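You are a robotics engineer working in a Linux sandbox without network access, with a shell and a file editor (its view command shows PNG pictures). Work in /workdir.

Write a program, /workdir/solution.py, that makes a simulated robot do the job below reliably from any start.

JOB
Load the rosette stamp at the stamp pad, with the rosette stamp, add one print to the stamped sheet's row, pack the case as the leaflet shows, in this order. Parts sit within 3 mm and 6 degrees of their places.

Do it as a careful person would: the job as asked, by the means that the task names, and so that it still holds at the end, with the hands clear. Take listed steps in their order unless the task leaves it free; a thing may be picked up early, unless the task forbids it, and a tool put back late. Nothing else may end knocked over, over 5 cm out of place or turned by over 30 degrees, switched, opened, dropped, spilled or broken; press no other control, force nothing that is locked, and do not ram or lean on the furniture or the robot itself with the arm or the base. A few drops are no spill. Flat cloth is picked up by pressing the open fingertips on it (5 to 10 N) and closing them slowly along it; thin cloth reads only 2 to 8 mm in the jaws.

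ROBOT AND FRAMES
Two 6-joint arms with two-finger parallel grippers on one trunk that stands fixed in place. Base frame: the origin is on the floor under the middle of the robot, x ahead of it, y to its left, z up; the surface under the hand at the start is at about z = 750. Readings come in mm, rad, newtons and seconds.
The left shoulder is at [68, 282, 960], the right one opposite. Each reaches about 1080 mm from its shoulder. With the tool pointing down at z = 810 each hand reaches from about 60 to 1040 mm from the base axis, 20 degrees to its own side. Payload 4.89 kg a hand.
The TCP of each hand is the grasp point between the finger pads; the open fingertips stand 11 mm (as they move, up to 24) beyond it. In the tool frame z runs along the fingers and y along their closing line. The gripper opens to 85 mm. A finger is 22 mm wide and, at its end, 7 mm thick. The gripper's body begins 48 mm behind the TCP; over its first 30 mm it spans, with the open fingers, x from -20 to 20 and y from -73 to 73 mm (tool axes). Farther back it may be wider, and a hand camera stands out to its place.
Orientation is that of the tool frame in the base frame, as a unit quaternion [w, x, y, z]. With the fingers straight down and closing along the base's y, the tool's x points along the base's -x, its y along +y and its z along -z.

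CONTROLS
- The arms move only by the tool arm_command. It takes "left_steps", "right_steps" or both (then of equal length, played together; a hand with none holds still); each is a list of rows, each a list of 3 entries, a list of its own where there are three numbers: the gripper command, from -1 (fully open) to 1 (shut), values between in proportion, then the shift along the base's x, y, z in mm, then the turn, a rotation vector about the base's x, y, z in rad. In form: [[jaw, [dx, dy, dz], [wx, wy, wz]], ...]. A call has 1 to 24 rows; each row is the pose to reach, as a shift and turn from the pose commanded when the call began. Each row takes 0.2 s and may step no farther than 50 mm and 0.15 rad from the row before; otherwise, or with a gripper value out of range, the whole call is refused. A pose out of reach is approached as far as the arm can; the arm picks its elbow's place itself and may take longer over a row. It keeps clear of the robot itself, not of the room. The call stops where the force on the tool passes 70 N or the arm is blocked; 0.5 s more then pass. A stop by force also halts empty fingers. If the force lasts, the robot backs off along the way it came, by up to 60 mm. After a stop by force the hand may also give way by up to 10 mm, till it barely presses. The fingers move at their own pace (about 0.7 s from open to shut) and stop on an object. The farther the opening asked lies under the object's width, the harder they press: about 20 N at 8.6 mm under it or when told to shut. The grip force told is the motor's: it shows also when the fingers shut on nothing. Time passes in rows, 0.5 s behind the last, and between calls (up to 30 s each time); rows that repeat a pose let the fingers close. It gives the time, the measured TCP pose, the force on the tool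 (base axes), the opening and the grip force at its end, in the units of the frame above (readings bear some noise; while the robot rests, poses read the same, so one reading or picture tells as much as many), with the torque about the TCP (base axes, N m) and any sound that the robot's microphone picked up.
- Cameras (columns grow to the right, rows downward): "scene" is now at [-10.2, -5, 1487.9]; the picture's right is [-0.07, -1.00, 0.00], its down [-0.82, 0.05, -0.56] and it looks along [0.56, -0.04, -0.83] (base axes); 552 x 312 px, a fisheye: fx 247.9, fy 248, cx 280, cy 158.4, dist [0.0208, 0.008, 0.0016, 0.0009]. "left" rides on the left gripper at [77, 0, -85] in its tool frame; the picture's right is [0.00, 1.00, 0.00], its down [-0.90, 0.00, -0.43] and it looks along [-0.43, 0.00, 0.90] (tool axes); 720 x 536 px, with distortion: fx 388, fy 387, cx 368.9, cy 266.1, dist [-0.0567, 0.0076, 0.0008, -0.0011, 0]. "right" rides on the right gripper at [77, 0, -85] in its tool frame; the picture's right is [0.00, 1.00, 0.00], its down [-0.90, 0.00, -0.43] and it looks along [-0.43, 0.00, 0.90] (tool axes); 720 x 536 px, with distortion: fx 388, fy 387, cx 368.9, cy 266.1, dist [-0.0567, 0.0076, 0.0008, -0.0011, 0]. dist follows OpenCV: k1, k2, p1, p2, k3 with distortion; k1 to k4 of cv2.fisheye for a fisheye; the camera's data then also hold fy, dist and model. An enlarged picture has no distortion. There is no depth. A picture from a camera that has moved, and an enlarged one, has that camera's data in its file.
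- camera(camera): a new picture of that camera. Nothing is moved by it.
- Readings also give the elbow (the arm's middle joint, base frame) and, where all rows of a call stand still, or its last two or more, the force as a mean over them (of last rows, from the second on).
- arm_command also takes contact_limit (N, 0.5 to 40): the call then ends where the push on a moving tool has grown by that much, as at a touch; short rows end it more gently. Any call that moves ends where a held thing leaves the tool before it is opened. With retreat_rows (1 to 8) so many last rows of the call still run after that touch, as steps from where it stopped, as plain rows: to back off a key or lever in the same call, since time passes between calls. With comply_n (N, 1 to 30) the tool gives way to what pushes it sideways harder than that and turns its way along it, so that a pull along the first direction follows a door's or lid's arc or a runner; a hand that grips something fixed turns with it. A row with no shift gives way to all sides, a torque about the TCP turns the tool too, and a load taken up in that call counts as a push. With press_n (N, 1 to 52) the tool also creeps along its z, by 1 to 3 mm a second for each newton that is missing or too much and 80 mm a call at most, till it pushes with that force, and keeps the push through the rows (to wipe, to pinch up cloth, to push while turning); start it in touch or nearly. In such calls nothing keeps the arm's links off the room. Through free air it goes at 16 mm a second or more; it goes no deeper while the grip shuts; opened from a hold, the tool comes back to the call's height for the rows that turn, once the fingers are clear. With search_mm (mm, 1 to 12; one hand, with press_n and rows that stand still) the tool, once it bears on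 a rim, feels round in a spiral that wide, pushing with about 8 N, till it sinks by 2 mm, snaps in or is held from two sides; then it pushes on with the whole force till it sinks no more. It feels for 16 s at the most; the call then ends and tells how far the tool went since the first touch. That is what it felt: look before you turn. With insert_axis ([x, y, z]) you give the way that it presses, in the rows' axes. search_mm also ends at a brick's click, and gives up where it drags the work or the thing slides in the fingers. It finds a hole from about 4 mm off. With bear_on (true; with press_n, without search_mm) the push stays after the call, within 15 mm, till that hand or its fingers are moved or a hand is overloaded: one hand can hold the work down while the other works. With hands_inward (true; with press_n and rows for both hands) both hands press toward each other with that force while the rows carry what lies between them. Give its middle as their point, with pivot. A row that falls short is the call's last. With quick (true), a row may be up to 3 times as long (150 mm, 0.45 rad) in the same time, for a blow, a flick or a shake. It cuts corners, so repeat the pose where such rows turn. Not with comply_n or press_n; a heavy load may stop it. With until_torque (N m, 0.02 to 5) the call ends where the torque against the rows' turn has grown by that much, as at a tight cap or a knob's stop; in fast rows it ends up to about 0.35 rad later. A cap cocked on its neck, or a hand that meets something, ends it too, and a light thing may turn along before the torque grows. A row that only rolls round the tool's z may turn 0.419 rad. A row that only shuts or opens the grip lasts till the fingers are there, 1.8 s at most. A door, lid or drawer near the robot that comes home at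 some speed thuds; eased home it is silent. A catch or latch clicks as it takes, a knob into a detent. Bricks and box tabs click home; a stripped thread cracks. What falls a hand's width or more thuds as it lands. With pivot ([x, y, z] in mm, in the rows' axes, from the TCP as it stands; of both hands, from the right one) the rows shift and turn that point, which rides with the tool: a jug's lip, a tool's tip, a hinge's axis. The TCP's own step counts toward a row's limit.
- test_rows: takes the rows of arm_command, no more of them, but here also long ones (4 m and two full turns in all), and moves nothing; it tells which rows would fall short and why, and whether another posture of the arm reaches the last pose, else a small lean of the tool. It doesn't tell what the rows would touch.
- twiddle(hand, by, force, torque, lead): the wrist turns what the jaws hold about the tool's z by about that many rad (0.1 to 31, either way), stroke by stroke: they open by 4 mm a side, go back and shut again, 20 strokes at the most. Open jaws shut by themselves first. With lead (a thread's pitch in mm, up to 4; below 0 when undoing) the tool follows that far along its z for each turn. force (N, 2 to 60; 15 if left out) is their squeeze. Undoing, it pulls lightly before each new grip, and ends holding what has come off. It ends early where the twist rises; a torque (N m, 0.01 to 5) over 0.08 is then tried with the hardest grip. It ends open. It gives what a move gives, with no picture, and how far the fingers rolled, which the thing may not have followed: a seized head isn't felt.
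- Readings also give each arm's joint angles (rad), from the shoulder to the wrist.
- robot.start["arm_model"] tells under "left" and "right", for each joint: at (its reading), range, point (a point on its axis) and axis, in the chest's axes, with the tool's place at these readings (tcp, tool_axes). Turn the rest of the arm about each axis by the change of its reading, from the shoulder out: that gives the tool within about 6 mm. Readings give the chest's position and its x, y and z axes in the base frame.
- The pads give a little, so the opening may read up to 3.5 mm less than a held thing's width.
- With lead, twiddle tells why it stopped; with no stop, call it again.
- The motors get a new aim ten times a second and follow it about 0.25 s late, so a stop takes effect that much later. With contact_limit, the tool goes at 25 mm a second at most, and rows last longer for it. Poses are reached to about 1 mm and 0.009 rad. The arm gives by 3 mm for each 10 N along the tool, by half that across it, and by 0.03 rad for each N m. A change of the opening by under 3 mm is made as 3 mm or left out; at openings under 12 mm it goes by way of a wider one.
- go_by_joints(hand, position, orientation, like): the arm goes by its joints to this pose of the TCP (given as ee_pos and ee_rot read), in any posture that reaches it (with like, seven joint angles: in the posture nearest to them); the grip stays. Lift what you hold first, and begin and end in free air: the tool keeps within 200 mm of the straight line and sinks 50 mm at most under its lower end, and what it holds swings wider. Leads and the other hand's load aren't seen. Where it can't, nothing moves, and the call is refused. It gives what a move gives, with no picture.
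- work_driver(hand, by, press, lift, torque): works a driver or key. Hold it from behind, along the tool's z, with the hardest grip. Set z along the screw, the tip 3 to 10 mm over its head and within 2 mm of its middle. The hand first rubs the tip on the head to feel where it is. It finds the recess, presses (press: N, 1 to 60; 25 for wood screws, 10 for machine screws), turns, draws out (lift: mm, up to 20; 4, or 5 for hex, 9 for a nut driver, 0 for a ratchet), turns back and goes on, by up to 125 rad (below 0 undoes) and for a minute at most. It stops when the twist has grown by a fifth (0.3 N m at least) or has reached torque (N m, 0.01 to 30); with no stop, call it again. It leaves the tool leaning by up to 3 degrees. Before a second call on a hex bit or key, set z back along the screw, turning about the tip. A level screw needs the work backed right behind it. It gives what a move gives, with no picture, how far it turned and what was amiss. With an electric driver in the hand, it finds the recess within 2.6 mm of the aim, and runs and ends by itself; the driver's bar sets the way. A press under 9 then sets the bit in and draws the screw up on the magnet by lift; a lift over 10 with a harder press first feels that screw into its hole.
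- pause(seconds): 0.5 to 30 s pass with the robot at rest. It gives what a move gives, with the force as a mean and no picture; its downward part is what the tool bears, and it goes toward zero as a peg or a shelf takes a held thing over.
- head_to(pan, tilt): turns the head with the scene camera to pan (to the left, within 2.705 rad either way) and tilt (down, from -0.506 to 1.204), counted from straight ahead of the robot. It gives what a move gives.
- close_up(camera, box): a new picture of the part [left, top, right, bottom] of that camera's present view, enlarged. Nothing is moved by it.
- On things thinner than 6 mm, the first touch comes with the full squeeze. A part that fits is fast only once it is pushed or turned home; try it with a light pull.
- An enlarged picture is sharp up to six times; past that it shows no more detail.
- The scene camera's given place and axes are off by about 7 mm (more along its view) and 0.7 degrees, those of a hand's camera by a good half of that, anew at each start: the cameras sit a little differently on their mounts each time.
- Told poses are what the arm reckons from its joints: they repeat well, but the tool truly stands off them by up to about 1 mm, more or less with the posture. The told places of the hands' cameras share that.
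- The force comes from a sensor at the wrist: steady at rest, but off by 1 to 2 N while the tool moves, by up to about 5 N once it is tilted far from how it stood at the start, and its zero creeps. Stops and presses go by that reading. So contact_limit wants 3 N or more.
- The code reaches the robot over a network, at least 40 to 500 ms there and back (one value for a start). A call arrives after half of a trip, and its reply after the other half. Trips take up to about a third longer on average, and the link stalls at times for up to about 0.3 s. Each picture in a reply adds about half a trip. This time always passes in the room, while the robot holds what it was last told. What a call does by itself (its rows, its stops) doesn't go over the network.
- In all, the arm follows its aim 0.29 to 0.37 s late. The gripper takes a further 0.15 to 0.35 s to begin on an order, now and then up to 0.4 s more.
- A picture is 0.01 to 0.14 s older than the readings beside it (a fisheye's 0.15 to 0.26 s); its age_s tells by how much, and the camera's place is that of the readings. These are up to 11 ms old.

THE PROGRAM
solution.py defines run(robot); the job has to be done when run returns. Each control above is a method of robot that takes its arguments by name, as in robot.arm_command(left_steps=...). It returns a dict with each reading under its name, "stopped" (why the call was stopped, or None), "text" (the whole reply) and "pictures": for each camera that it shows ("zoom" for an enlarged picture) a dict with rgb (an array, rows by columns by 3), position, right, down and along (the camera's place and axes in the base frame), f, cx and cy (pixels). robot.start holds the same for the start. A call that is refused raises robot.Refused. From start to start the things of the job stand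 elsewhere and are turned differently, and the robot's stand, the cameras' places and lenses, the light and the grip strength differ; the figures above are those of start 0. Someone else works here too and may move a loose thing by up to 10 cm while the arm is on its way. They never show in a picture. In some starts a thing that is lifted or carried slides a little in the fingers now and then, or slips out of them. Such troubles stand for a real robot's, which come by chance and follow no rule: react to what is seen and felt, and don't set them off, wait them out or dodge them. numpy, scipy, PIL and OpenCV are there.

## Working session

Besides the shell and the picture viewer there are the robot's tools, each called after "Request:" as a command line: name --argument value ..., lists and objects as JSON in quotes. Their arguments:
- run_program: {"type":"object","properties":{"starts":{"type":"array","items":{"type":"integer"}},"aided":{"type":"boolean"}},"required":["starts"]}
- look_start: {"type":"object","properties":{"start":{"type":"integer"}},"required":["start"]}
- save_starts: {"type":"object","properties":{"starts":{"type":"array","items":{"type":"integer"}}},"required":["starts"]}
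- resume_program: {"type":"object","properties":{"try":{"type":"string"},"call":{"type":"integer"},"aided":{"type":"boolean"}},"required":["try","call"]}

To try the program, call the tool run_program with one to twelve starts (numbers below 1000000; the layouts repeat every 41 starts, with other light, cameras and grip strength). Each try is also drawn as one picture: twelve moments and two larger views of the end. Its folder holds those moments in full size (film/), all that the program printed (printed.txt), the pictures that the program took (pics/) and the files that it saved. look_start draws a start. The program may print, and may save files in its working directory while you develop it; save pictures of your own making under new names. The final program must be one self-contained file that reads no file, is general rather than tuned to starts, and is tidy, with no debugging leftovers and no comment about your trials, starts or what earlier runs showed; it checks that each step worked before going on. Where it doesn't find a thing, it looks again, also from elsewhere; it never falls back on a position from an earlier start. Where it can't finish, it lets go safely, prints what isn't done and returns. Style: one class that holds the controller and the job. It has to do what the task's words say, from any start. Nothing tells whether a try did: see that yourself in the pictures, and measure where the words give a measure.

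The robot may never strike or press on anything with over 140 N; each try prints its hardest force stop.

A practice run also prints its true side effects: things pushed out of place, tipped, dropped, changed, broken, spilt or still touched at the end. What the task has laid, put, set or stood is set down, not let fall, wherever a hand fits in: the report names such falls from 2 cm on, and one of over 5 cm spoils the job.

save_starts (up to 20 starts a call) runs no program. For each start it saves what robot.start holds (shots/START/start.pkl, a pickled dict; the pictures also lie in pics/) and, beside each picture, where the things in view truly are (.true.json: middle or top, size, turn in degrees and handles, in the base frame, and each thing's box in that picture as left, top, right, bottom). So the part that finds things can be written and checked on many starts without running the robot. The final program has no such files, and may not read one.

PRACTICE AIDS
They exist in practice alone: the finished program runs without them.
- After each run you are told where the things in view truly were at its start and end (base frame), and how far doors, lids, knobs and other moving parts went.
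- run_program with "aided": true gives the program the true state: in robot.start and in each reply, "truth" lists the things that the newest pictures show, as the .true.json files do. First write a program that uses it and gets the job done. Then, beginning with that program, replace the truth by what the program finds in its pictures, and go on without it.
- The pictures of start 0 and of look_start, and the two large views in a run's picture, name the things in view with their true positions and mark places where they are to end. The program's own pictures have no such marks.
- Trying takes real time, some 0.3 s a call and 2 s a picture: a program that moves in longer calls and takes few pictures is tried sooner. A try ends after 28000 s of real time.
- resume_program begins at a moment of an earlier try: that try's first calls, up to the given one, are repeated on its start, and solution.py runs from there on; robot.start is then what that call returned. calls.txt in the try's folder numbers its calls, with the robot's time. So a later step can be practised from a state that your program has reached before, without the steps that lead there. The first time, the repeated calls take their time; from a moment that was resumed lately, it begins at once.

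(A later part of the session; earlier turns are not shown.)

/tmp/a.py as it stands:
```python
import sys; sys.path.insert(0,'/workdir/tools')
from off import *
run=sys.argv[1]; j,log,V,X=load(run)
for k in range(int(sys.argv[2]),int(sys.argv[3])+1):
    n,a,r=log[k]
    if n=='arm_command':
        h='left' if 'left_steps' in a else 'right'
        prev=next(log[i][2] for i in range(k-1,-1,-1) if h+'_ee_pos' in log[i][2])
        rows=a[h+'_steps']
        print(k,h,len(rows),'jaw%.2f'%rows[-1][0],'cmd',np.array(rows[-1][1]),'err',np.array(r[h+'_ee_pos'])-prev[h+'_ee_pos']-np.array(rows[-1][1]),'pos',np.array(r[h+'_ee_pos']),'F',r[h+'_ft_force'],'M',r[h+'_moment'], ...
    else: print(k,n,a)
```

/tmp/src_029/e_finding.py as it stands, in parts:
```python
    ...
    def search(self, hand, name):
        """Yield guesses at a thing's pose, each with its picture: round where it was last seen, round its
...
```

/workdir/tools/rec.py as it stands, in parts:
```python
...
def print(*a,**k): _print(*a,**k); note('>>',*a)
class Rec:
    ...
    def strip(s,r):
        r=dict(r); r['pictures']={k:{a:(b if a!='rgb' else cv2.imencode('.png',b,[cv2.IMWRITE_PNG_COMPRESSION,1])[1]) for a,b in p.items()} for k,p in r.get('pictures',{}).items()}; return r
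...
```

```bash
cd /workdir && sed -n 1,75p runs/029_start141/trace.txt | cut -c1-200; python3 /tmp/a.py 029_start141 139 170 | cut -c1-230
```

```text
#9 t19 calib right [-1.6   0.25  2.36] [-0.38 -0.6   3.51  3.11] [592.7 -261.4 750.1 | -90.8 t0.0]
#13 t28 exam hood True [708.7 -255.6 750.8 | 93.2 t0.0] 0.82 true [710.0, -255.0] 750.0 -87.0 t0
#22 t51 calib left [ 1.95 -0.33  4.33] [-4.35 -0.8   1.52 -2.97] [592.8 -260.9 750.0 | -90.7 t0.0]
#26 t60 exam sheet True [770.6 9.5 750.8 | -90.2 t0.0] 1.00 
#28 t64  still sheet True [771.7 9.5 750.3 | -90.1 t0.0] 1.00 
#29 t64 prints ([-88.5 133. ] [-39.5 133.5] [-64.5 133.5])
#33 t70 exam rosette True [910.6 178.4 750.1 | 71.0 t0.0] 1.00 true [911.0, 178.0] 750.0 -109.0 t0
#37 t76 exam star True [722.8 224.6 750.0 | 14.0 t0.0] 1.00 true [723.0, 224.0] 750.0 -58.0 t0
#39 t80 spot [537.1 190.0 750.0 | 0.0 t0.0]
#43 t87 exam lid True [793.4 246.2 752.3 | -87.7 t0.0] 0.97 true [794.0, 246.0] 752.0 -88.0 t0
#43 t87 grip lid ('left', [0.0, -0.0, 0.0], [52.0, 0.0, 25.0])
#45 t94  still lid True [793.7 246.0 752.2 | -87.7 t0.0] 0.96 true [794.0, 246.0] 752.0 -88.0 t0
#50 t105  hold lid [0.36 0.04 0.33] [ 0.06 -0.13  0.1 ] 1.00 63.2 true [537.0, 190.0] 792.0 -22.0 t0
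#52 t111  feel True [ 0.48 -0.12  0.18] [0.8 0.  1.5]
#56 t117 spot [536.7 40.0 750.0 | 0.0 t0.0]
#58 t121 exam pad True [794.5 246.3 750.1 | -88.0 t0.0] 0.99 true [795.0, 246.0] 750.0 -88.0 t0
#58 t121 grip pad ('left', [0.0, -0.0, 0.0], [-0.0, 0.0, 23.0])
#60 t126  still pad True [794.5 246.1 750.6 | -88.0 t0.0] 0.99 true [795.0, 246.0] 750.0 -88.0 t0
#65 t137  hold pad [0.12 0.1  0.13] [-0.24 -1.09 -0.23] 0.78 60.5 true [537.0, 40.0] 791.0 -22.0 t0
#67 t144  feel True [ 0.52 -0.55  1.57] [ 0.8 -0.4  2.2]
#71 t151 exam rosette True [910.7 178.2 750.4 | 71.0 t0.0] 1.00 true [911.0, 178.0] 750.0 -109.0 t0
#71 t151 grip rosette ('left', [-75.0, -14.0, 0.0], [-2.0, 6.0, 37.0])
#73 t154  still rosette True [910.5 178.3 750.0 | 71.0 t0.0] 1.00 true [911.0, 178.0] 750.0 -109.0 t0
#78 t167  still pad True [536.4 40.9 750.9 | -21.9 t0.0] 0.94 true [537.0, 40.0] 750.0 -22.0 t0
#79 t167  hold rosette [-0.17  0.26 -0.63] [ 0.7  -0.79 -1.23] 1.00 12.9 true [537.0, 39.0] 792.0 -141.0 t1
#81 t172  feel False [ 0.11 -0.08  0.14] [ 0.4 -0.2  4.6]
#85 t179 pressed [0.6, 4.6, 9.6, 10.5, 9.7, -0.2]
#87 t183  still sheet True [771.8 9.0 750.1 | -90.1 t0.0] 1.00 
#88 t183  hold rosette [-0.09  0.25  0.21] [-0.14  0.41  0.04] 0.98 12.9 true [906.0, 24.0] 791.0 -121.0 t1
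#90 t189  feel False [-0.12 -0.57  1.32] [1.  0.2 0.3]
#93 t192  still sheet True [771.8 9.3 750.1 | -90.1 t0.0] 1.00 
#94 t192  still rosette True [905.0 23.3 750.4 | 59.9 t0.0] 1.00 true [905.0, 23.0] 750.0 -121.0 t0
#102 t207 pressed [-0.1, 1.7, 5.4, 8.9, 10.1, 10.2, -0.6]
#104 t209 exam rosette True [904.8 23.0 750.1 | 59.9 t0.0] 1.00 true [905.0, 23.0] 750.0 -121.0 t0
#104 t209 grip rosette ('left', [-75.0, -14.0, 0.0], [-2.0, 6.0, 37.0])
#106 t212  still rosette True [905.0 23.1 750.3 | 59.9 t0.0] 1.00 true [905.0, 23.0] 750.0 -121.0 t0
#111 t222  still sheet True [771.7 8.8 750.1 | -90.1 t0.0] 1.00 
#112 t222 prints ([-64.67 133.83] [-39.17 133.83] [-14.17 133.33])
#114 t227 spot [561.3 289.3 750.0 | 0.0 t0.0]
#116 t232  hold rosette [ 0.2  -0.21 -0.58] [ 0.27 -0.49 -0.07] 1.00 12.9 true [562.0, 289.0] 792.0 158.0 t0
#118 t238  feel False [-0.03 -0.24  1.09] [0.8 0.7 0.7]
#122 t244 exam pad True [536.1 41.5 750.1 | -22.0 t0.0] 0.96 true [536.0, 41.0] 750.0 -22.0 t0
#122 t244 grip pad ('left', [0.0, -0.0, 0.0], [-0.0, 0.0, 23.0])
#124 t248  still pad True [536.2 41.3 750.3 | -22.1 t0.0] 0.99 true [536.0, 41.0] 750.0 -22.0 t0
#129 t260  still case True [593.2 -261.1 749.9 | -90.7 t0.0] 0.99 true [593.0, -261.0] 750.0 -91.0 t0
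#130 t260  hold pad [ 0.21 -0.19  0.18] [-0.22  0.02  0.01] 0.83 60.5 true [594.0, -193.0] 792.0 -91.0 t0
#132 t267  feel True [0.33 0.2  0.75] [1.1 0.6 1.1]
#136 t275 exam pad True [594.0 -192.8 755.9 | -90.6 t0.0] 1.00 true [595.0, -193.0] 756.0 -91.0 t0
#136 t275  still case True [593.2 -260.7 749.6 | -90.7 t0.0] 1.00 true [593.0, -261.0] 750.0 -91.0 t0
#136 t275 PLACED pad True [0.07 0.04 0.71] 0.07 0.02
#138 t279 exam lid True [537.2 190.5 750.5 | -22.1 t0.0] 1.00 true [538.0, 190.0] 750.0 -22.0 t0
#138 t279 grip lid ('left', [0.0, -0.0, 0.0], [52.0, 0.0, 25.0])
#140 t283  still lid True [537.4 190.0 750.4 | -22.0 t0.0] 1.00 true [538.0, 190.0] 750.0 -22.0 t0
#145 t296  still case True [592.9 -261.1 749.9 | -90.7 t0.0] 1.00 true [593.0, -261.0] 750.0 -91.0 t0
#146 t296  hold lid [0.08 0.07 0.75] [ 0.1  -0.11  0.09] 0.90 63.2 true [593.0, -192.0] 792.0 -91.0 t0
#148 t302  feel True [-0.05 -0.34  4.89] [0.1 0.3 1.8]
#151 t305  still case True [593.0 -261.2 750.2 | -90.7 t0.0] 1.00 true [593.0, -261.0] 750.0 -91.0 t0
#152 t305  hold lid [-0.29 -0.12 -0.05] [ 0.05 -0.14 -0.01] 0.87 63.2 true [592.0, -193.0] 792.0 -91.0 t0
#154 t312  feel True [0.14 0.18 4.58] [0.7 0.2 0.8]
#156 t316  feel True [-0.06  0.38 11.28] [0.9 0.1 0.8]
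#158 t320  feel True [-0.86  0.08  4.88] [0.2 0.6 1.7]
#160 t325  feel True [ 0.24 -0.82  4.28] [0.4 0.3 1.4]
#162 t330  feel True [ 1.14 -0.52  4.68] [ 0.6 -0.4  1.6]
#165 t334  still case True [592.8 -261.1 750.2 | -90.7 t0.0] 1.00 true [593.0, -261.0] 750.0 -91.0 t0
#166 t334  hold lid [ 0.15 -0.01  0.09] [0.07 0.08 0.11] 0.87 63.2 true [593.0, -194.0] 792.0 -91.0 t0
#168 t340  feel True [ 0.48 -0.48  4.79] [ 0.8 -0.4  1.2]
#170 t344  feel True [-0.22  1.72 10.89] [1.  0.  0.7]
#172 t348  feel True [-1.32 -0.18  4.89] [0.5 0.  1.5]
#174 t354  feel True [-1.32 -0.68  4.89] [0.6 0.  1.4]
#176 t359  feel True [ 0.28 -0.88  4.59] [ 0.7 -0.2  1.3]
#178 t363  feel True [ 0.28 -1.28  4.79] [0.6 0.  1.3]
#180 t367  feel True [ 1.28  0.72 11.09] [0.4 0.5 1. ]
#183 t378  feel True [ -6.52 415.42  -7.61] [0.5 0.4 1. ]
#185 SETBACK the lid does not go into its place
>> Trying again: the lid does not go into its place.
139 left 15 jaw-0.69 cmd [ 17.49 -39.65 -34.23] err [ 0.51 -0.75  0.43] pos [585.4 170.4 826.2] F [1.1, 0.1, 0.3] M [-0.02, 0.14, 0.01] op 72.5 
140 close_up {'camera': 'left', 'box': [148, 0, 580, 321]}
141 left 12 jaw-0.69 cmd [ -0.26   0.27 -50.51] err [ 0.06  0.13 -0.29] pos [585.2 170.8 775.4] F [0.8, 0.7, 0.7] M [-0.09, 0.1, 0.0] op 72.5 
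142 left 1 jaw1.00 cmd [0. 0. 0.] err [0.1 0.  0. ] pos [585.3 170.8 775.4] F [0.7, 0.1, 3.0] M [-0.06, 0.15, 0.01] op 63.2 
143 left 8 jaw1.00 cmd [ 0.  0. 34.] err [-0.4 -0.1 -0.9] pos [584.9 170.7 808.5] F [1.2, 0.5, 0.0] M [-0.07, 0.17, -0.02] op 63.2 
144 left 18 jaw1.00 cmd [   7.39 -415.05    8.5 ] err [-0.09  0.55  0.5 ] pos [ 592.2 -243.8  817.5] F [1.1, 0.9, -0.6] M [-0.12, 0.17, 0.0] op 63.2 
145 camera {'camera': 'left'}
146 close_up {'camera': 'left', 'box': [41, 0, 682, 477]}
147 left 4 jaw1.00 cmd [ -0.25  -1.06 -20.39] err [ 0.45  0.06 -0.21] pos [ 592.4 -244.8  796.9] F [-0.3, 0.2, 0.6] M [-0.04, -0.05, 0.01] op 63.2 
148 left 16 jaw1.00 cmd [ -0.45  -0.06 -16.29] err [-0.05 -0.34  7.39] pos [ 591.9 -245.2  788. ] F [0.1, 0.3, 1.8] M [-0.05, 0.03, 0.01] op 63.2 stopped in row 14 (left hand): the force on the tool changed
149 left 4 jaw1.00 cmd [0.05 0.34 9.11] err [ 0.05 -0.24 -0.41] pos [ 592.  -245.1  796.7] F [0.6, 0.4, -0.3] M [-0.07, 0.09, 0.0] op 63.2 
150 left 5 jaw1.00 cmd [-0.05  0.24 20.95] err [-0.05  0.56 -0.15] pos [ 591.9 -244.3  817.5] F [0.2, 0.7, -0.4] M [-0.1, 0.01, -0.01] op 63.2 
151 camera {'camera': 'left'}
152 close_up {'camera': 'left', 'box': [43, 0, 680, 474]}
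153 left 4 jaw1.00 cmd [  0.26  -0.38 -20.28] err [-0.16 -0.52  0.18] pos [ 592.  -245.2  797.4] F [0.9, 0.6, 0.1] M [-0.06, 0.13, 0.01] op 63.2 
154 left 17 jaw1.00 cmd [  0.16   0.52 -16.68] err [0.14 0.18 7.08] pos [ 592.3 -244.5  787.8] F [0.7, 0.2, 0.8] M [-0.04, 0.06, 0.0] op 63.2 stopped in row 15 (left hand): the force on the tool changed
155 left 4 jaw1.00 cmd [-0.14 -0.18  9.42] err [0.24 0.28 0.08] pos [ 592.4 -244.4  797.3] F [1.2, 0.3, -0.5] M [-0.04, 0.18, -0.01] op 63.2 
156 left 17 jaw1.00 cmd [ -0.24   0.62 -16.58] err [-0.06 -0.52 13.78] pos [ 592.1 -244.3  794.5] F [0.9, 0.1, 0.8] M [-0.03, 0.1, 0.0] op 63.2 stopped in row 8 (left hand): the force on the tool changed 
157 left 1 jaw1.00 cmd [0.06 0.52 2.72] err [-0.16  0.38 -0.02] pos [ 592.  -243.4  797.2] F [0.6, 0.1, -0.1] M [-0.01, 0.07, -0.01] op 63.2 
158 left 17 jaw1.00 cmd [ -0.74  -1.28 -16.48] err [0.04 0.08 7.38] pos [ 591.3 -244.6  788.1] F [0.2, 0.6, 1.7] M [-0.07, 0.05, 0.01] op 63.2 stopped in row 14 (left hand): the force on the tool changed
159 left 4 jaw1.00 cmd [-0.04 -0.08  9.12] err [ 0.04  0.08 -0.12] pos [ 591.3 -244.6  797.1] F [0.8, 0.4, -0.4] M [-0.06, 0.12, 0.0] op 63.2 
160 left 17 jaw1.00 cmd [  0.86  -0.98 -16.38] err [0.24 0.08 6.78] pos [ 592.4 -245.5  787.5] F [0.4, 0.3, 1.4] M [-0.05, 0.03, 0.0] op 63.2 stopped in row 14 (left hand): the force on the tool changed
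161 left 4 jaw1.00 cmd [-0.24 -0.08  9.72] err [-0.16 -0.22 -0.22] pos [ 592.  -245.8  797. ] F [0.3, 0.2, 0.1] M [-0.02, 0.03, -0.01] op 63.2 
162 left 17 jaw1.00 cmd [  1.06   1.12 -16.28] err [ 0.24 -0.52  7.18] pos [ 593.3 -245.2  787.9] F [0.6, -0.4, 1.6] M [0.05, 0.05, 0.01] op 63.2 stopped in row 15 (left hand): the force on the tool changed
163 left 4 jaw1.00 cmd [-0.24  0.52  9.32] err [-0.06  0.58 -0.02] pos [ 593.  -244.1  797.2] F [0.5, -0.2, -0.1] M [0.02, 0.06, -0.02] op 63.2 
164 left 5 jaw1.00 cmd [-0.84 -0.58 20.29] err [-0.26 -0.52 -0.19] pos [ 591.9 -245.2  817.3] F [0.7, 0.5, -0.2] M [-0.06, 0.1, 0.0] op 63.2 
165 camera {'camera': 'left'}
166 close_up {'camera': 'left', 'box': [43, 0, 680, 474]}
167 left 4 jaw1.00 cmd [  0.12   0.48 -19.89] err [-0.02  0.32 -0.21] pos [ 592.  -244.4  797.2] F [0.8, 0.1, 0.2] M [-0.02, 0.11, 0.01] op 63.2 
168 left 16 jaw1.00 cmd [  0.02  -0.32 -16.29] err [ 0.48 -0.48  7.29] pos [ 592.5 -245.2  788.2] F [0.8, -0.4, 1.2] M [0.03, 0.08, 0.01] op 63.2 stopped in row 14 (left hand): the force on the tool changed
169 left 4 jaw1.00 cmd [-0.48  0.48  9.21] err [-0.42  0.12 -0.31] pos [ 591.6 -244.6  797.1] F [0.8, 0.0, -0.4] M [-0.01, 0.11, 0.0] op 63.2 
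170 left 17 jaw1.00 cmd [  0.42   1.18 -16.19] err [-0.22  0.42 13.39] pos [ 591.8 -243.   794.3] F [1.0, 0.0, 0.7] M [-0.01, 0.13, -0.01] op 63.2 stopped in row 8 (left hand): the force on the tool changed 
```

```bash
cd /workdir && sed -n 1,100p runs/029_start145/trace.txt | cut -c1-200; cat tools/rec.py
```

```text
#9 t22 calib right [-0.87 -1.61  0.3 ] [-1.69  1.91 -1.99  3.15] [638.4 -200.7 750.2 | -97.9 t0.0]
#13 t32 exam hood True [784.8 -212.4 750.3 | 87.1 t0.0] 0.83 true [785.0, -212.0] 750.0 -93.0 t0
#22 t59 calib left [4.21 4.87 0.94] [-4.63  6.96  3.71 -4.03] [638.4 -201.3 750.2 | -97.8 t0.0]
#26 t70 exam sheet True [822.4 59.2 750.9 | -90.3 t0.0] 1.00 
#28 t73  still sheet True [822.3 59.2 750.1 | -90.3 t0.0] 1.00 
#29 t73 prints ([-88.5 133. ] [-39.5 133.5] [-64.5 133.5])
#33 t82 exam rosette True [960.2 214.6 750.7 | -49.0 t0.0] 1.00 true [960.0, 215.0] 750.0 -49.0 t0
#37 t90 exam star True [753.3 238.2 750.3 | -22.0 t0.0] 1.00 true [753.0, 238.0] 750.0 -166.0 t0
#39 t94 spot [588.3 240.5 750.0 | 0.0 t0.0]
#43 t103 exam lid True [822.6 350.9 752.4 | -62.7 t0.0] 0.98 true [822.0, 351.0] 752.0 -63.0 t0
#43 t103 grip lid ('left', [0.0, -0.0, 0.0], [52.0, 0.0, 25.0])
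#45 t109  still lid True [822.8 350.7 751.9 | -62.7 t0.0] 0.97 true [822.0, 351.0] 752.0 -63.0 t0
#50 t122  hold lid [0.5  0.54 0.34] [-0.23 -0.22 -0.5 ] 1.00 63.3 true [588.0, 241.0] 791.0 -29.0 t0
#52 t129  feel True [ 0.34 -0.23 -0.08] [0.4 0.1 0.9]
#56 t136 spot [587.5 90.5 750.0 | 0.0 t0.0]
#58 t140 exam pad True [824.1 351.8 750.2 | -62.5 t0.0] 0.95 true [824.0, 352.0] 750.0 -63.0 t0
#58 t140 grip pad ('left', [0.0, -0.0, 0.0], [-0.0, 0.0, 23.0])
#60 t146  still pad True [824.0 351.2 750.6 | -62.6 t0.0] 0.92 true [824.0, 352.0] 750.0 -63.0 t0
#64 DROP pad  [705.1 220.2 792.3 | -46.1 t0.5]
#66 SETBACK the pad slipped out of the fingers
>> Trying again: the pad slipped out of the fingers.
#68 t166 spot [587.5 90.5 750.0 | 0.0 t0.0]
#70 t170 exam pad True [703.1 219.2 749.6 | -45.0 t0.0] 0.88 true [703.0, 219.0] 750.0 -45.0 t0
#70 t170 grip pad ('left', [0.0, -0.0, 0.0], [-26.0, 0.0, 23.0])
#72 t178  still pad True [702.9 219.0 750.8 | -45.1 t0.0] 0.92 true [703.0, 219.0] 750.0 -45.0 t0
#76 DROP pad  [654.7 165.1 792.1 | -38.5 t0.0]
#78 SETBACK the pad slipped out of the fingers
>> Trying again: the pad slipped out of the fingers.
#80 t196 spot [579.5 82.5 750.0 | 0.0 t0.0]
#82 t200 exam pad True [651.1 167.5 749.9 | -40.9 t0.0] 0.91 true [651.0, 168.0] 750.0 -41.0 t0
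#82 t200 grip pad ('left', [0.0, -0.0, 0.0], [-0.0, 0.0, 23.0])
#84 t207  still pad True [650.8 167.1 751.0 | -41.1 t0.0] 0.88 true [651.0, 168.0] 750.0 -41.0 t0
#89 t220  hold pad [-0.06  0.24  0.82] [-0.02 -0.23  0.11] 0.92 60.5 true [579.0, 83.0] 790.0 -29.0 t0
#91 t228  feel True [ 0.71 -0.12  0.26] [ 0.2 -0.2  0.3]
#95 t235 exam rosette True [960.0 214.4 750.4 | -49.0 t0.0] 1.00 true [960.0, 215.0] 750.0 -49.0 t0
#95 t235 grip rosette ('left', [45.0, -14.0, -0.0], [-4.0, -4.0, 37.0])
#97 t239  still rosette True [959.9 214.4 750.9 | -49.0 t0.0] 1.00 true [960.0, 215.0] 750.0 -49.0 t0
#102 t253  still pad False [580.3 82.3 750.3 | -29.1 t0.2] 0.65 true [579.0, 83.0] 750.0 -29.0 t0
#104 t257 exam pad True [579.2 82.5 750.2 | -28.7 t0.0] 0.90 true [579.0, 83.0] 750.0 -29.0 t0
#106 t263  still pad False [579.2 82.5 750.2 | -28.7 t0.0] 0.65 true [579.0, 83.0] 750.0 -29.0 t0
#108 t267 exam pad True [579.1 82.7 750.4 | -28.7 t0.0] 0.86 true [579.0, 83.0] 750.0 -29.0 t0
#109 DROP rosette  [582.7 85.3 795.6 | -53.2 t3.1]
#111 SETBACK the rosette slipped out of the fingers
>> Trying again: the rosette slipped out of the fingers.
#113 t279 exam rosette False guess [582.6 85.3 750.0 | -53.1 t0.0] 0.91 true [558.0, 104.0] 762.0 -54.0 t0
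#117 t292 exam rosette False guess [749.1 236.8 750.0 | 0.0 t0.0] 1.00 true [558.0, 104.0] 762.0 -54.0 t0
#119 t297 exam rosette True [558.2 104.0 762.7 | -54.0 t0.0] 1.00 true [558.0, 104.0] 762.0 -54.0 t0
#119 t297 grip rosette ('left', [45.0, -14.0, -0.0], [-4.0, -4.0, 37.0])
#121 t301  still rosette True [558.2 104.3 762.2 | -54.0 t0.0] 1.00 true [558.0, 104.0] 762.0 -54.0 t0
#126 t313  still pad False [579.1 82.7 750.4 | -28.7 t0.0] 0.64 true [579.0, 83.0] 750.0 -29.0 t0
#128 t317 exam pad True [579.3 83.0 750.3 | -28.9 t0.0] 0.87 true [579.0, 83.0] 750.0 -29.0 t0
#130 t323  still pad True [579.0 83.1 750.4 | -28.9 t0.0] 0.66 true [579.0, 83.0] 750.0 -29.0 t0
#131 t323  hold rosette [0.16 0.42 0.02] [-0.07  0.48  0.02] 1.00 12.9 true [578.0, 83.0] 791.0 -59.0 t0
#133 t329  feel False [-0.45  0.6   0.44] [-0.9 -0.1  4.4]
#136 t336 pressed [-0.7, 4.4, 8.7, 9.0, -0.7]
#137 DROP rosette  [737.0 78.6 793.2 | -59.8 t0.4]
#139 SETBACK the rosette slipped out of the fingers
>> Trying again: the rosette slipped out of the fingers.
#141 t345 exam rosette True [737.3 78.8 751.0 | -59.7 t0.0] 1.00 true [737.0, 79.0] 750.0 -60.0 t0
#141 t345 grip rosette ('left', [45.0, -14.0, -0.0], [-4.0, -4.0, 37.0])
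#143 t350  still rosette True [736.8 78.3 750.8 | -59.7 t0.0] 0.99 true [737.0, 79.0] 750.0 -60.0 t0
#148 t362  still pad False [579.0 83.1 750.4 | -28.9 t0.0] 0.64 true [579.0, 83.0] 750.0 -29.0 t0
#150 t367 exam pad True [579.4 83.1 750.1 | -28.9 t0.0] 0.97 true [579.0, 83.0] 750.0 -29.0 t0
#151 DROP rosette  [601.6 94.4 814.9 | -26.5 t16.8]
#153 SETBACK the rosette slipped out of the fingers
>> Trying again: the rosette slipped out of the fingers.
#155 t376 exam rosette False guess [601.6 94.3 750.0 | -26.5 t0.0] 0.68 true [567.0, 78.0] 762.0 -25.0 t0
#159 t389 exam rosette False guess [748.6 235.3 750.0 | 0.0 t0.0] 1.00 true [567.0, 78.0] 762.0 -25.0 t0
#161 t394 exam rosette True [568.3 77.5 762.4 | -25.0 t0.0] 1.00 true [567.0, 78.0] 762.0 -25.0 t0
#161 t394 grip rosette ('left', [15.0, -14.0, -0.0], [-6.0, -2.0, 37.0])
#163 t398  still rosette True [567.5 78.0 762.2 | -25.0 t0.0] 1.00 true [567.0, 78.0] 762.0 -25.0 t0
#168 t410  still pad False [579.4 83.1 750.1 | -28.9 t0.0] 0.64 true [579.0, 84.0] 750.0 -29.0 t0
#170 t414 exam pad True [579.7 83.5 750.2 | -29.0 t0.0] 0.88 true [579.0, 84.0] 750.0 -29.0 t0
#172 t420  still pad False [579.7 83.5 750.2 | -29.0 t0.0] 0.64 true [579.0, 84.0] 750.0 -29.0 t0
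#174 t424 exam pad True [579.4 83.2 750.3 | -29.1 t0.0] 0.86 true [579.0, 84.0] 750.0 -29.0 t0
#176 t430  still pad True [579.0 83.6 750.4 | -29.1 t0.0] 0.66 true [579.0, 84.0] 750.0 -29.0 t0
#177 t430  hold rosette [0.17 0.46 0.11] [-0.32  1.    0.08] 1.00 12.9 true [579.0, 83.0] 792.0 -29.0 t1
#179 t436  feel False [0.46 0.15 0.11] [-0.9  0.   3.3]
#183 t444 pressed [-0.3, 3.3, 8.5, 11.4, 10.6, -0.9]
#185 t449  still sheet True [822.6 58.9 750.2 | -90.0 t0.0] 1.00 
#186 t449  hold rosette [-0.52 -0.16  0.67] [ 0.02  0.05 -0.01] 1.00 12.9 true [956.0, 74.0] 792.0 -30.0 t0
#188 t457  feel False [0.94 0.62 1.39] [-0.6 -0.3  0. ]
#191 t461  still sheet True [822.7 58.7 749.7 | -90.0 t0.0] 1.00 
#192 t461  still rosette True [956.4 74.8 749.8 | -29.7 t0.0] 1.00 true [956.0, 75.0] 750.0 -29.0 t0
#200 t479 pressed [-0.2, 1.0, 4.8, 7.8, 9.2, 9.3, -0.6]
#202 t481 exam rosette True [956.0 74.8 750.8 | -29.7 t0.0] 0.99 true [956.0, 75.0] 750.0 -29.0 t0
#202 t481 grip rosette ('left', [15.0, -14.0, -0.0], [-6.0, -2.0, 37.0])
#204 t485  still rosette True [956.2 74.7 750.9 | -29.7 t0.0] 1.00 true [956.0, 75.0] 750.0 -29.0 t0
#209 t496  still sheet True [822.4 58.8 749.9 | -90.0 t0.0] 1.00 
#210 t496 prints ([-39.17 133.33] [-64.67 133.83] [-16.17 133.33])
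#212 t503 spot [555.6 426.9 750.0 | 0.0 t0.0]
#214 t507  hold rosette [0.6  0.35 0.87] [-0.1   1.15  0.03] 1.00 12.9 true [555.0, 427.0] 791.0 -29.0 t0
#216 t512  feel False [ 0.36 -0.29  1.01] [-0.3  0.4  0.3]
#220 t520 exam pad True [579.0 83.0 750.5 | -29.1 t0.0] 0.84 true [579.0, 84.0] 750.0 -29.0 t0
#220 t520 grip pad ('left', [0.0, -0.0, 0.0], [-0.0, 0.0, 23.0])
#222 t526  still pad True [578.8 83.6 750.8 | -29.2 t0.0] 0.99 true [579.0, 84.0] 750.0 -29.0 t0
#227 t539  still case True [638.3 -201.4 749.8 | -97.8 t0.0] 0.93 true [638.0, -201.0] 750.0 -98.0 t0
#228 t539  hold pad [-0.01  0.15  0.34] [ 0.01 -0.21  0.08] 0.82 60.5 true [648.0, -134.0] 791.0 -97.0 t0
#230 t548  feel True [-0.46  0.21  1.07] [0.9 0.3 0.9]
#234 t557 exam pad True [647.6 -133.8 756.2 | -97.8 t0.0] 0.94 true [647.0, -133.0] 756.0 -98.0 t0


# ======== practice only ========
import pickle, time, traceback
np.set_printoptions(precision=2,suppress=True,linewidth=200)
TRACE=open('trace.txt','w'); _print=print
def note(*a,**k): _print(*a,file=TRACE,flush=True)
def print(*a,**k): _print(*a,**k); note('>>',*a)
class Rec:
    def __init__(s,robot):
        s.r=robot; s.start=robot.start; s.Refused=robot.Refused; s.log=[('start',{},s.strip(robot.start))]; s.T={}; s.tr(robot.start); s.snaps={}; s.job=None
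    def strip(s,r):
        r=dict(r); r['pictures']={k:{a:(b if a!='rgb' else cv2.imencode('.png',b,[cv2.IMWRITE_PNG_COMPRESSION,1])[1]) for a,b in p.items()} for k,p in r.get('pictures',{}).items()}; return r
    def tr(s,r):
        for t in r.get('truth') or []: s.T[t['name']]=t
    def __getattr__(s,n):
        def f(**k):
            s.snaps[len(s.log)]=snap(s.job)
            t0=time.time(); r=getattr(s.r,n)(**k); r['real']=time.time()-t0; s.log.append((n,k,s.strip(r))); s.tr(r)
            if r.get('stopped') and 'as much as was asked' not in r['stopped']: note(f'   #{len(s.log)-1} STOP',r['stopped'])
            if 'heard' in r.get('text','') or 'sound' in r.get('text',''): note(f'   #{len(s.log)-1} SOUND',[l for l in r['text'].split('\n') if 'heard' in l or 'sound' in l])
            return r
        return f
    def save(s): pickle.dump((s.log,s.snaps),open('log.pkl','wb'))
    def true(s,n):
        t=s.T.get({'case':'stamp case','pad':'stamp pad','lid':'stamp pad lid','hood':'clear hood'}.get(n,n+' stamp'))
        return '' if t is None else f"true {t['centre'][:2]} {t['foot_top_z'][0]} {t['yaw']} t{t['tilt']}"
def snap(j):
    d={k:v for k,v in vars(j).items() if k not in('robot','state','lens','held') and not callable(v)}
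    d['held']={h:l and (l.name,l.pose.copy(),l.origin) for h,l in j.held.items()}
    return pickle.dumps(d)
def restore(j,blob):
    d=pickle.loads(blob); d['held']={h:l and Record(name=l[0],model=SHAPES[l[0]],pose=l[1],origin=l[2] if len(l)>2 else None) for h,l in d['held'].items()}; vars(j).update(d)
def brief(T): return f"[{T[0,3]:.1f} {T[1,3]:.1f} {T[2,3]:.1f} | {np.degrees(heading(T)):.1f} t{np.degrees(tilt(T)):.1f}]"
def fmt(x):
    if isinstance(x,np.ndarray) and x.shape==(4,4): return brief(x)
    if isinstance(x,(float,np.floating)): return f'{x:.2f}'
    if isinstance(x,(tuple,list)): return '('+' '.join(fmt(y) for y in x)+')'
    return str(x)
def traced(robot):
    R=Rec(robot); j=StampJob(R); R.job=j
    def say(*a): note(f"#{len(R.log)-1} t{j.state['time']:.0f}",*a,flush=True)
    def hook(n,after):
        f=getattr(j,n)
        def g(*a,**k):
            r=f(*a,**k); after(r,*a,**k); return r
        setattr(j,n,g)
    last={}
    def onfit(r,v,n,*a):
        if last.get((n,'v')) is not v or r[1]>last[n][1]: last[n]=r
        last[n,'v']=v
    hook('fit',onfit)
    hook('calibrate',lambda r,h:say('calib',h,j.optics[h][:3],j.optics[h][3:]*1000,brief(j.at['case'])))
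    for m in('examine','examine_stamp'): hook(m,lambda r,h,n,g,t:say('exam',n,bool(r),brief(j.at[n]) if r else 'guess '+brief(g),fmt(last.get(n,[0,0])[1]),R.true(n)))
    hook('still_there',lambda r,v,n:say(' still',n,r,brief(j.at[n]),fmt(last.get(n,[0,0])[1]),R.true(n)))
    hook('choose_grip',lambda r,n,s:say('grip',n,r and (r[0],np.degrees(Rotation.from_matrix((r[1]@DOWNWARD)[:3,:3]).as_euler('ZYX')).round().tolist(),r[1][:3,3].round().tolist())))
    hook('prints',lambda r,h,p:say('prints',fmt(r)))
    hook('free_spot',lambda r,*a:say('spot',fmt(r)))
    f0=j.inspect_hold
    def ih(h):
        l=j.held[h]; p=l.pose.copy(); f0(h); d=l.pose@inverse(p); say(' hold',l.name,(l.pose[:3,3]-p[:3,3]),np.degrees(Rotation.from_matrix(d[:3,:3]).as_rotvec()),fmt(last.get(l.name,[0,0])[1]),j.opening(h),R.true(l.name))
    j.inspect_hold=ih
    def onhover(r,h,*a): last['seat']=r
    hook('hover',onhover)
    def onfeel(r,h,*w,**k):
        if j.held[h]: say(' feel',r,j.tool(h)[:3,3]-last['seat'][:3,3],np.array(j.state[h+'_ft_force']))
    hook('feel',onfeel)
    def onplace(r,n):
        f=FOLDS[n]; e=inverse(j.at['case']@j.station(n)[1][0])@j.at[n]; say('PLACED',n,r,e[:3,3],fmt(np.degrees(wrap(heading(e),2*np.pi/f))),fmt(np.degrees(tilt(e))))
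    hook('in_place',onplace)
    hook('press',lambda r,h,*a:say('pressed',[round(x[2][h+'_ft_force'][2],1) for x in R.log[-7:] if x[0]=='arm_command']))
    return R,j
```

```bash
cd /workdir && sed -n 100,135p runs/029_start145/trace.txt | cut -c1-200; python3 - <<'E'
import glob,re
# all lid placements: grip, hand, feel results
for f in sorted(glob.glob('runs/02[1-9]_start*/trace.txt')):
    L=open(f).read().split('\n'); 
    i=next((k for k,l in enumerate(L) if 'PLACED pad True' in l),None)
    if i is None: continue
    out=[L[i].split('True')[1].strip()]
    for l in L[i+1:]:
        if ' grip lid' in l: out.append(l.split('grip lid')[1].replace(', -0.0','').replace(', 0.0','').replace('.0',''))
        if ' feel' in l: out.append(re.search(r'\[(.*?)\]',l).group(1).split()[-1])
        if 'PLACED lid' in l: out.append(l.split('PLACED lid')[1]); break
        if len(out)>9: break
    print(f.split('/')[1][:3]+'_'+f.split('start')[1].split('/')[0],*out)
E
```

```text
#234 t557 exam pad True [647.6 -133.8 756.2 | -97.8 t0.0] 0.94 true [647.0, -133.0] 756.0 -98.0 t0
#234 t557  still case True [638.6 -201.1 749.7 | -97.8 t0.0] 1.00 true [638.0, -201.0] 750.0 -98.0 t0
#234 t557 PLACED pad True [ 0.04 -0.16  0.87] -0.05 0.02
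#236 t562 exam lid True [588.1 240.3 751.3 | -29.1 t0.0] 1.00 true [588.0, 240.0] 750.0 -29.0 t0
#236 t562 grip lid ('left', [0.0, -0.0, 0.0], [52.0, 0.0, 25.0])
#238 t567  still lid True [589.1 240.2 750.3 | -29.1 t0.0] 1.00 true [588.0, 240.0] 750.0 -29.0 t0
#243 t581  still case True [638.0 -201.8 750.2 | -97.8 t0.0] 0.97 true [638.0, -201.0] 750.0 -98.0 t0
#244 t581  hold lid [ 0.32 -0.41  0.39] [ 0.04 -0.29  0.15] 0.78 63.3 true [645.0, -132.0] 791.0 -98.0 t1
#246 t589  feel True [0.39 0.13 3.73] [0.3 0.3 1.4]
#249 t593  still case True [638.2 -201.9 750.3 | -97.7 t0.0] 0.97 true [638.0, -201.0] 750.0 -98.0 t0
#250 t593  hold lid [-0.03  0.15 -0.06] [-0.19 -0.09 -0.01] 0.74 63.3 true [645.0, -134.0] 792.0 -98.0 t0
#252 t602  feel True [-0.14 -0.1   4.82] [0.6 0.7 2.2]
#254 t607  feel True [0.16 1.2  5.32] [ 0.6 -0.1  2.2]
#256 t613  feel True [-0.44 -0.1   5.22] [ 0.6 -0.2  1.7]
#258 t618  feel True [-0.04 -1.    4.12] [0.5 0.6 0.4]
#260 t622  feel True [ 0.56  0.4  10.52] [0.7 0.5 1. ]
#263 t626  still case True [638.4 -201.8 750.1 | -97.8 t0.0] 0.96 true [638.0, -201.0] 750.0 -98.0 t0
#264 t626  hold lid [ 0.53 -0.05 -1.51] [-0.01  1.97 -0.13] 0.75 63.3 true [646.0, -133.0] 792.0 -98.0 t2
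#266 t632  feel True [-0.26 -0.74 12.34] [ 0.6 -0.3  1.3]
#268 t636  feel True [ 0.44  0.96 12.84] [0.3 0.2 1.3]
#270 t640  feel True [-1.46  1.26 12.34] [0.4 0.4 1.2]
#272 t643  feel True [-1.26 -0.64 12.34] [0.9 0.6 0.3]
#274 t647  feel True [ 0.14 -0.94 12.84] [0.5 0.5 1.9]
#276 t650  feel True [ 1.54 -1.34 12.24] [ 1.   0.7 -0.4]
#278 t654  feel True [ 1.54  0.66 11.34] [0.4 0.4 1. ]
#281 t666  feel True [ -4.76 400.26  -7.56] [0.8 0.3 0.9]
#283 SETBACK the lid does not go into its place
>> Trying again: the lid does not go into its place.
#285 t674 exam lid True [589.0 239.9 750.5 | -28.9 t0.0] 1.00 true [589.0, 240.0] 750.0 -29.0 t0
#285 t674 grip lid ('left', [0.0, -0.0, 0.0], [52.0, 0.0, 25.0])
#287 t679  still lid True [589.4 239.9 750.4 | -28.9 t0.0] 1.00 true [589.0, 240.0] 750.0 -29.0 t0
#292 t693  still case False [638.4 -201.8 750.1 | -97.8 t0.0] 0.40 true [638.0, -181.0] 750.0 -97.0 t0
#294 t699 exam case False guess [638.4 -201.8 750.1 | -97.8 t0.0] 0.43 true [638.0, -181.0] 750.0 -97.0 t0
#298 t708 exam case False guess [683.4 -159.8 750.0 | -75.0 t0.0] 0.19 true [638.0, -181.0] 750.0 -97.0 t0
#300 t714 exam case False guess [644.4 -30.8 750.0 | 110.0 t0.0] 0.21 true [638.0, -181.0] 750.0 -97.0 t0
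#304 t725 exam case False guess [601.0 -63.0 750.0 | 155.0 t0.0] 0.15 true [638.0, -181.0] 750.0 -97.0 t0
021_2 [ 0.65 -0.03  0.67] 0.23 0.02  ('left', [0], [52, 25]) 0.74  True [-0.03  0.34  0.71] -0.13 0.01
021_21 [-0.6  -0.5   0.56] -0.07 0.01  ('right', [180], [-52, 25]) 2.88 1.69  True [-0.63  0.26  0.85] 0.04 0.00
021_37 [-0.21  1.11  0.64] -0.15 0.01  ('right', [180], [-52, 25]) 1.22  True [0.22 0.02 0.82] 0.38 0.01
021_4 [-0.57  0.17  0.71] -0.21 1.73  ('right', [0], [52, 25]) 4.88 1.05  True [ 0.22 -0.03  0.87] -0.02 0.01
021_5 [-0.15  0.17  0.58] -0.33 0.02  ('right', [0], [52, 25]) 0.13  True [0.1  0.24 0.77] 0.05 0.01
021_6 [0.04 0.51 0.53] -0.41 0.02  ('right', [0], [52, 25]) 0.6  True [-0.08  0.08  0.79] -0.19 0.00
021_7 [-0.2   0.54  0.6 ] -0.06 0.01  ('right', [180], [-52, 25])  ('right', [180], [-52, 25]) 4.17 3.78 4.68 5.58 0.88  True [0.26 0.89 0.77] -0.10 0.01
021_9 [ 0.2  -0.11  0.71] 0.17 1.80  ('right', [0], [52, 25]) -0.36  True [ 0.2  -0.12  0.82] 0.64 0.01
022_10 [0.17 0.19 0.27] 0.27 0.03  ('right', [0], [52, 25]) 0.49  True [0.05 0.21 0.78] -0.24 0.01
022_11 [0.76 0.23 0.61] 0.07 0.01  ('right', [0], [52, 25]) 0.63  True [0.32 0.29 0.76] -0.32 0.01
022_12 [-0.27  0.66  0.31] -0.01 0.03  ('right', [0], [52, 25]) 5.11 5.56 4.36 5.26 4.86 2.86 0.14  True [ 0.69 -0.14  0.72] 0.00 0.01
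022_13 [ 0.36 -0.08  0.66] 0.05 0.02  ('right', [0], [52, 25]) 1.84  True [-0.04  0.97  1.39] -0.11 0.03
022_14 [0.76 0.41 0.28] -0.03 0.02  ('right', [0], [52, 25]) 5.09 0.56  True [0.49 0.63 0.76] -0.23 0.01
022_15 [ 0.63 -0.05  0.57] 0.26 0.01  ('right', [0], [52, 25]) 4.29 0.4  True [0.26 0.23 0.71] -0.13 0.01
022_16 [0.17 0.12 0.6 ] 0.20 0.01  ('right', [0], [52, 25]) 5.81 3.71 4.11 4.41 6.11 11.61 4.53 11.63
022_19 [0.32 0.23 0.59] -0.43 0.02  ('right', [0], [52, 25]) 5.17 0.77  True [0.31 0.33 0.77] -0.24 0.01
022_20 [0.22 0.7  0.52] 0.28 0.02  ('right', [0], [52, 25])  ('right', [0], [52, 25]) 3.77 4.7 4.2 4.9 3.1 11.2 3.94
022_25 [-0.21  1.09  0.39] -0.13 0.02  ('right', [0], [52, 25]) 0.61  True [0.25 0.68 0.82] -0.29 0.01
023_17 [ 0.23 -0.42  0.74] -0.29 0.02  ('left', [0], [52, 25]) 0.24  True [0.3  0.04 0.72] 0.01 0.02
023_18 [ 0.59 -0.25  0.66] 0.14 0.03  ('left', [0], [52, 25])  ('left', [0], [52, 25])  ('left', [0], [52, 25]) 4.31 4.21 4.81 3.51 3.21 -0.09
023_26 [ 0.4  -0.44  0.45] -0.06 0.01  ('left', [0], [52, 25]) 0.2  True [ 0.36 -0.38  0.66] 0.08 0.01
023_27 [0.79 0.23 0.58] -0.23 0.02  ('right', [0], [52, 25]) 2.48  True [0.29 0.01 0.82] 0.16 0.01
023_28 [-0.68  0.42  0.77] -0.15 0.01  ('left', [180], [-52, 25]) 6.31 1.46  True [-0.66  0.48  0.82] -0.08 0.02
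023_30 [ 0.47 -1.12  0.66] -0.36 0.02  ('right', [0], [52, 25]) 0.55  True [0.39 0.33 0.7 ] -0.33 0.01
023_32 [ 0.51 -0.74  0.66] -0.20 0.02  ('left', [0], [52, 25]) 0.15  True [0.27 0.2  0.78] -0.08 0.01
023_33 [-0.26  0.75  0.51] -0.04 0.02  ('left', [180], [-52, 25]) 1.27  True [0.13 0.14 0.94] 0.02 0.02
023_34 [ 0.82 -0.85  0.52] 0.41 0.01  ('left', [0], [52, 25]) 5.62 0.48  True [0.24 0.2  0.81] -0.14 0.02
023_35 [ 0.01 -0.57  0.65] -0.28 0.02  ('left', [0], [52, 25]) 4.37 4.39 2.19  True [-0.63  1.07  1.38] -0.01 0.03
023_36 [0.69 0.38 0.88] -0.08 0.72  ('left', [0], [52, 25]) 6.04 5.6 0.8  True [-0.42  0.27  0.81] -0.37 0.01
023_38 [-0.29 -0.37  0.82] -0.07 0.02  ('left', [180], [-52, 25]) 0.3  True [ 0.19 -0.05  0.76] -0.13 0.01
024_100 [0.95 0.01 0.7 ] 0.05 0.02  ('left', [0], [52, 25]) 4.08 5.53 4.33 5.93 5.73 3.43 11.5 13.1
024_101 [0.24 0.11 0.88] 0.34 0.02  ('right', [0], [52, 25]) 4.8 5.14 4.84 5.24 5.84 0.94  True [0.03 1.63 0.79] -0.17 0.01
024_102 [0.08 0.42 0.69] 0.31 0.01  ('right', [0], [52, 25]) 11.11 0.51  True [-0.22  0.23  0.81] -0.17 0.00
024_103 [-0.79 -0.12  0.73] -0.21 1.53  ('left', [0], [52, 25]) 0.12  False [ 0.33 -0.17  5.37] -0.05 0.01
024_104 [0.84 0.17 0.52] -0.07 0.02  ('left', [0], [52, 25]) 6.26 0.95  True [0.54 0.36 0.91] -0.04 0.01
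024_105 [0.   0.65 0.63] 0.44 0.01  ('right', [0], [52, 25]) 0.53  True [0.36 0.52 0.85] 0.01 0.01
024_106 [-0.33  0.89  0.65] -0.01 0.01  ('right', [0], [52, 25]) 3.32 1.54  True [ 0.38 -0.26  0.87] -0.36 0.01
024_107 [0.55 0.18 0.18] 0.28 0.03  ('left', [0], [52, 25])  ('left', [0], [52, 25]) 6.06 4.42 1.12  True [-0.85  0.22  0.72] -0.08 0.01
024_108 [-0.98  0.23  0.77] -0.06 1.86  ('right', [0], [52, 25]) 2.94 2.55  True [0.24 0.26 0.87] -0.21 0.02
024_109 [-0.26  0.29  0.55] 0.15 0.01  ('left', [0], [52, 25]) 1.66  True [1.01 0.91 1.31] -0.06 0.02
024_110 [-0.33 -0.23  0.7 ] -0.07 0.02  ('left', [180], [-52, 25]) 2.98 1.02  True [ 0.31 -0.12  0.9 ] 0.34 0.01
024_111 [0.3  0.18 0.6 ] -0.02 0.02  ('right', [0], [52, 25]) 0.87  True [0.69 0.75 0.76] 0.06 0.01
026_112 [0.33 0.69 0.62] 0.04 0.01  ('right', [0], [52, 25]) 0.43  True [-0.36  0.44  0.71] -0.39 0.01
026_113 [ 0.37 -0.44  0.85] 0.02 0.01  ('left', [0], [52, 25]) 1.05  True [0.42 0.26 0.74] -0.11 0.00
026_114 [ 0.61 -0.18  0.65] 0.04 0.02  ('left', [0], [52, 25]) 3.67 -0.05  True [ 0.4  -0.01  0.71] 0.21 0.01
026_115 [-0.59 -0.28  0.87] -0.03 0.02  ('left', [180], [-52, 25]) 4.51 4.12 0.72  True [-0.77 -0.23  0.84] -0.02 0.01
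026_116 [ 0.48 -0.03  0.3 ] -0.13 0.02  ('left', [0], [52, 25]) 5.96 1.  True [ 0.53 -0.12  0.75] 0.08 0.01
026_117 [ 1.28 -0.1   0.63] 0.01 0.02  ('left', [0], [52, 25]) 4.87 2.21  True [-0.13  0.14  0.76] -0.23 0.01
026_118 [ 0.7  -0.08  0.91] 0.51 0.02  ('left', [0], [52, 25]) 5.41 4.87 5.57 5.57 5.87 0.37  True [0.43 0.69 0.84] -0.18 0.01
026_119 [-0.56  0.63  0.83] -0.54 0.02  ('left', [180], [-52, 25]) 0.88  True [-0.21  0.06  0.84] -0.27 0.02
026_120 [0.27 0.48 0.5 ] 0.29 0.01  ('left', [180], [-52, 25]) 0.82  True [-0.53 -0.09  0.78] 0.06 0.01
026_122 [0.62 0.46 0.62] -0.35 0.01  ('left', [0], [52, 25])  ('left', [0], [52, 25]) 3.43 0.21  True [ 0.41 -0.86  0.75] 0.10 0.01
026_123 [ 0.47 -0.37  0.76] -0.22 0.03  ('left', [0], [52, 25]) 2.93 -0.03  True [ 0.04 -0.32  0.71] -0.02 0.02
027_121 [ 0.54 -0.42  0.53] 0.52 0.03  ('left', [0], [52, 25]) 0.97  True [0.23 0.08 0.84] -0.18 0.02
028_125 [0.47 0.87 0.35] -0.03 0.02  ('left', [0], [52, 25])  ('left', [0], [52, 25]) 0.36  True [0.19 0.16 0.77] 0.05 0.01
028_126 [ 0.46 -0.34  0.59] -0.03 0.01  ('right', [0], [52, 25]) 3.62 3.1 0.7  True [-0.58  1.09  0.73] 0.03 0.00
028_127 [0.22 0.29 0.32] 0.11 0.02  ('left', [0], [52, 25]) 0.57  True [0.75 0.26 0.9 ] -0.10 0.01
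028_128 [ 0.3  -0.12  0.56] -0.77 0.01  ('left', [0], [52, 25]) 5.4 5.58 0.88  True [-0.51 -0.6   0.75] 0.37 0.01
028_129 [0.39 0.29 0.79] -0.05 0.02  ('left', [0], [52, 25]) 5.14 0.14  True [-0.02  0.02  0.78] -0.02 0.02
028_130 [-0.3   0.42  0.48] 0.23 0.02  ('left', [-0], [-52, 25])  ('right', [180], [-52, 25]) 1.22  True [-0.51  0.02  0.76] -0.38 0.01
028_131 [-1.06 -0.05  0.63] -0.45 0.01  ('right', [0], [52, 25]) 2.76 2.71 0.61  True [-0.09 -0.41  0.83] 0.13 0.01
028_133 [ 0.24 -0.01  0.69] 0.19 0.01  ('left', [0], [52, 25]) 0.29  True [ 0.28 -0.08  0.74] 0.04 0.00
028_135 [0.29 0.07 0.48] 0.32 0.02  ('left', [0], [52, 25])  ('left', [0], [52, 25])  ('left', [-0], [-52, 25]) 0.98  True [0.22 0.64 0.81] 0.45 0.02
029_136 [ 0.72 -0.3   0.33] -0.42 0.01  ('left', [0], [52, 25]) 0.64  True [0.35 0.06 0.72] 0.01 0.01
029_137 [0.35 0.3  0.68] 0.24 0.02  ('left', [0], [52, 25]) 3.7 3.01 3.21 4.41 4.81 -0.39  True [-0.09  0.42  0.73] 0.11 0.02
029_138 [0.64 0.34 0.27] 0.08 0.03  ('left', [-0], [-52, 25])  ('right', [180], [-52, 25]) 0.9  True [-0.57  0.23  0.66] -0.02 0.01
029_139 [0.82 0.15 0.66] -0.22 0.03  ('left', [0], [52, 25]) 5.12 3.11 2.91 3.71 4.91 -0.19  True [0.26 0.65 0.82] 0.08 0.02
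029_140 [ 0.73 -0.93  0.92] -0.02 0.02  ('left', [0], [52, 25]) 4.94 0.71  True [-0.13  0.31  0.73] -0.44 0.01
029_141 [0.07 0.04 0.71] 0.07 0.02  ('left', [0], [52, 25]) 4.89 4.58 11.28 4.88 4.28 4.68 4.79 10.89
029_143 [-0.27  0.34  0.39] -0.27 0.02  ('left', [-0], [-52, 25])  ('left', [-0], [-52, 25]) 3.08 1.72  True [0.12 0.48 1.28] 0.11 0.04
029_144 [0.65 0.22 0.64] -0.11 0.01  ('left', [0], [52, 25]) 4.09 3.88 10.78 4.38 4.98 4.38 4.53 11.13
029_145 [ 0.04 -0.16  0.87] -0.05 0.02  ('left', [0], [52, 25]) 3.73 4.82 5.32 5.22 4.12 10.52 12.34 12.84
029_146 [0.33 0.39 0.59] -0.03 0.02  ('right', [0], [52, 25]) 0.71  True [ 0.04 -0.16  0.7 ] -0.19 0.00
```

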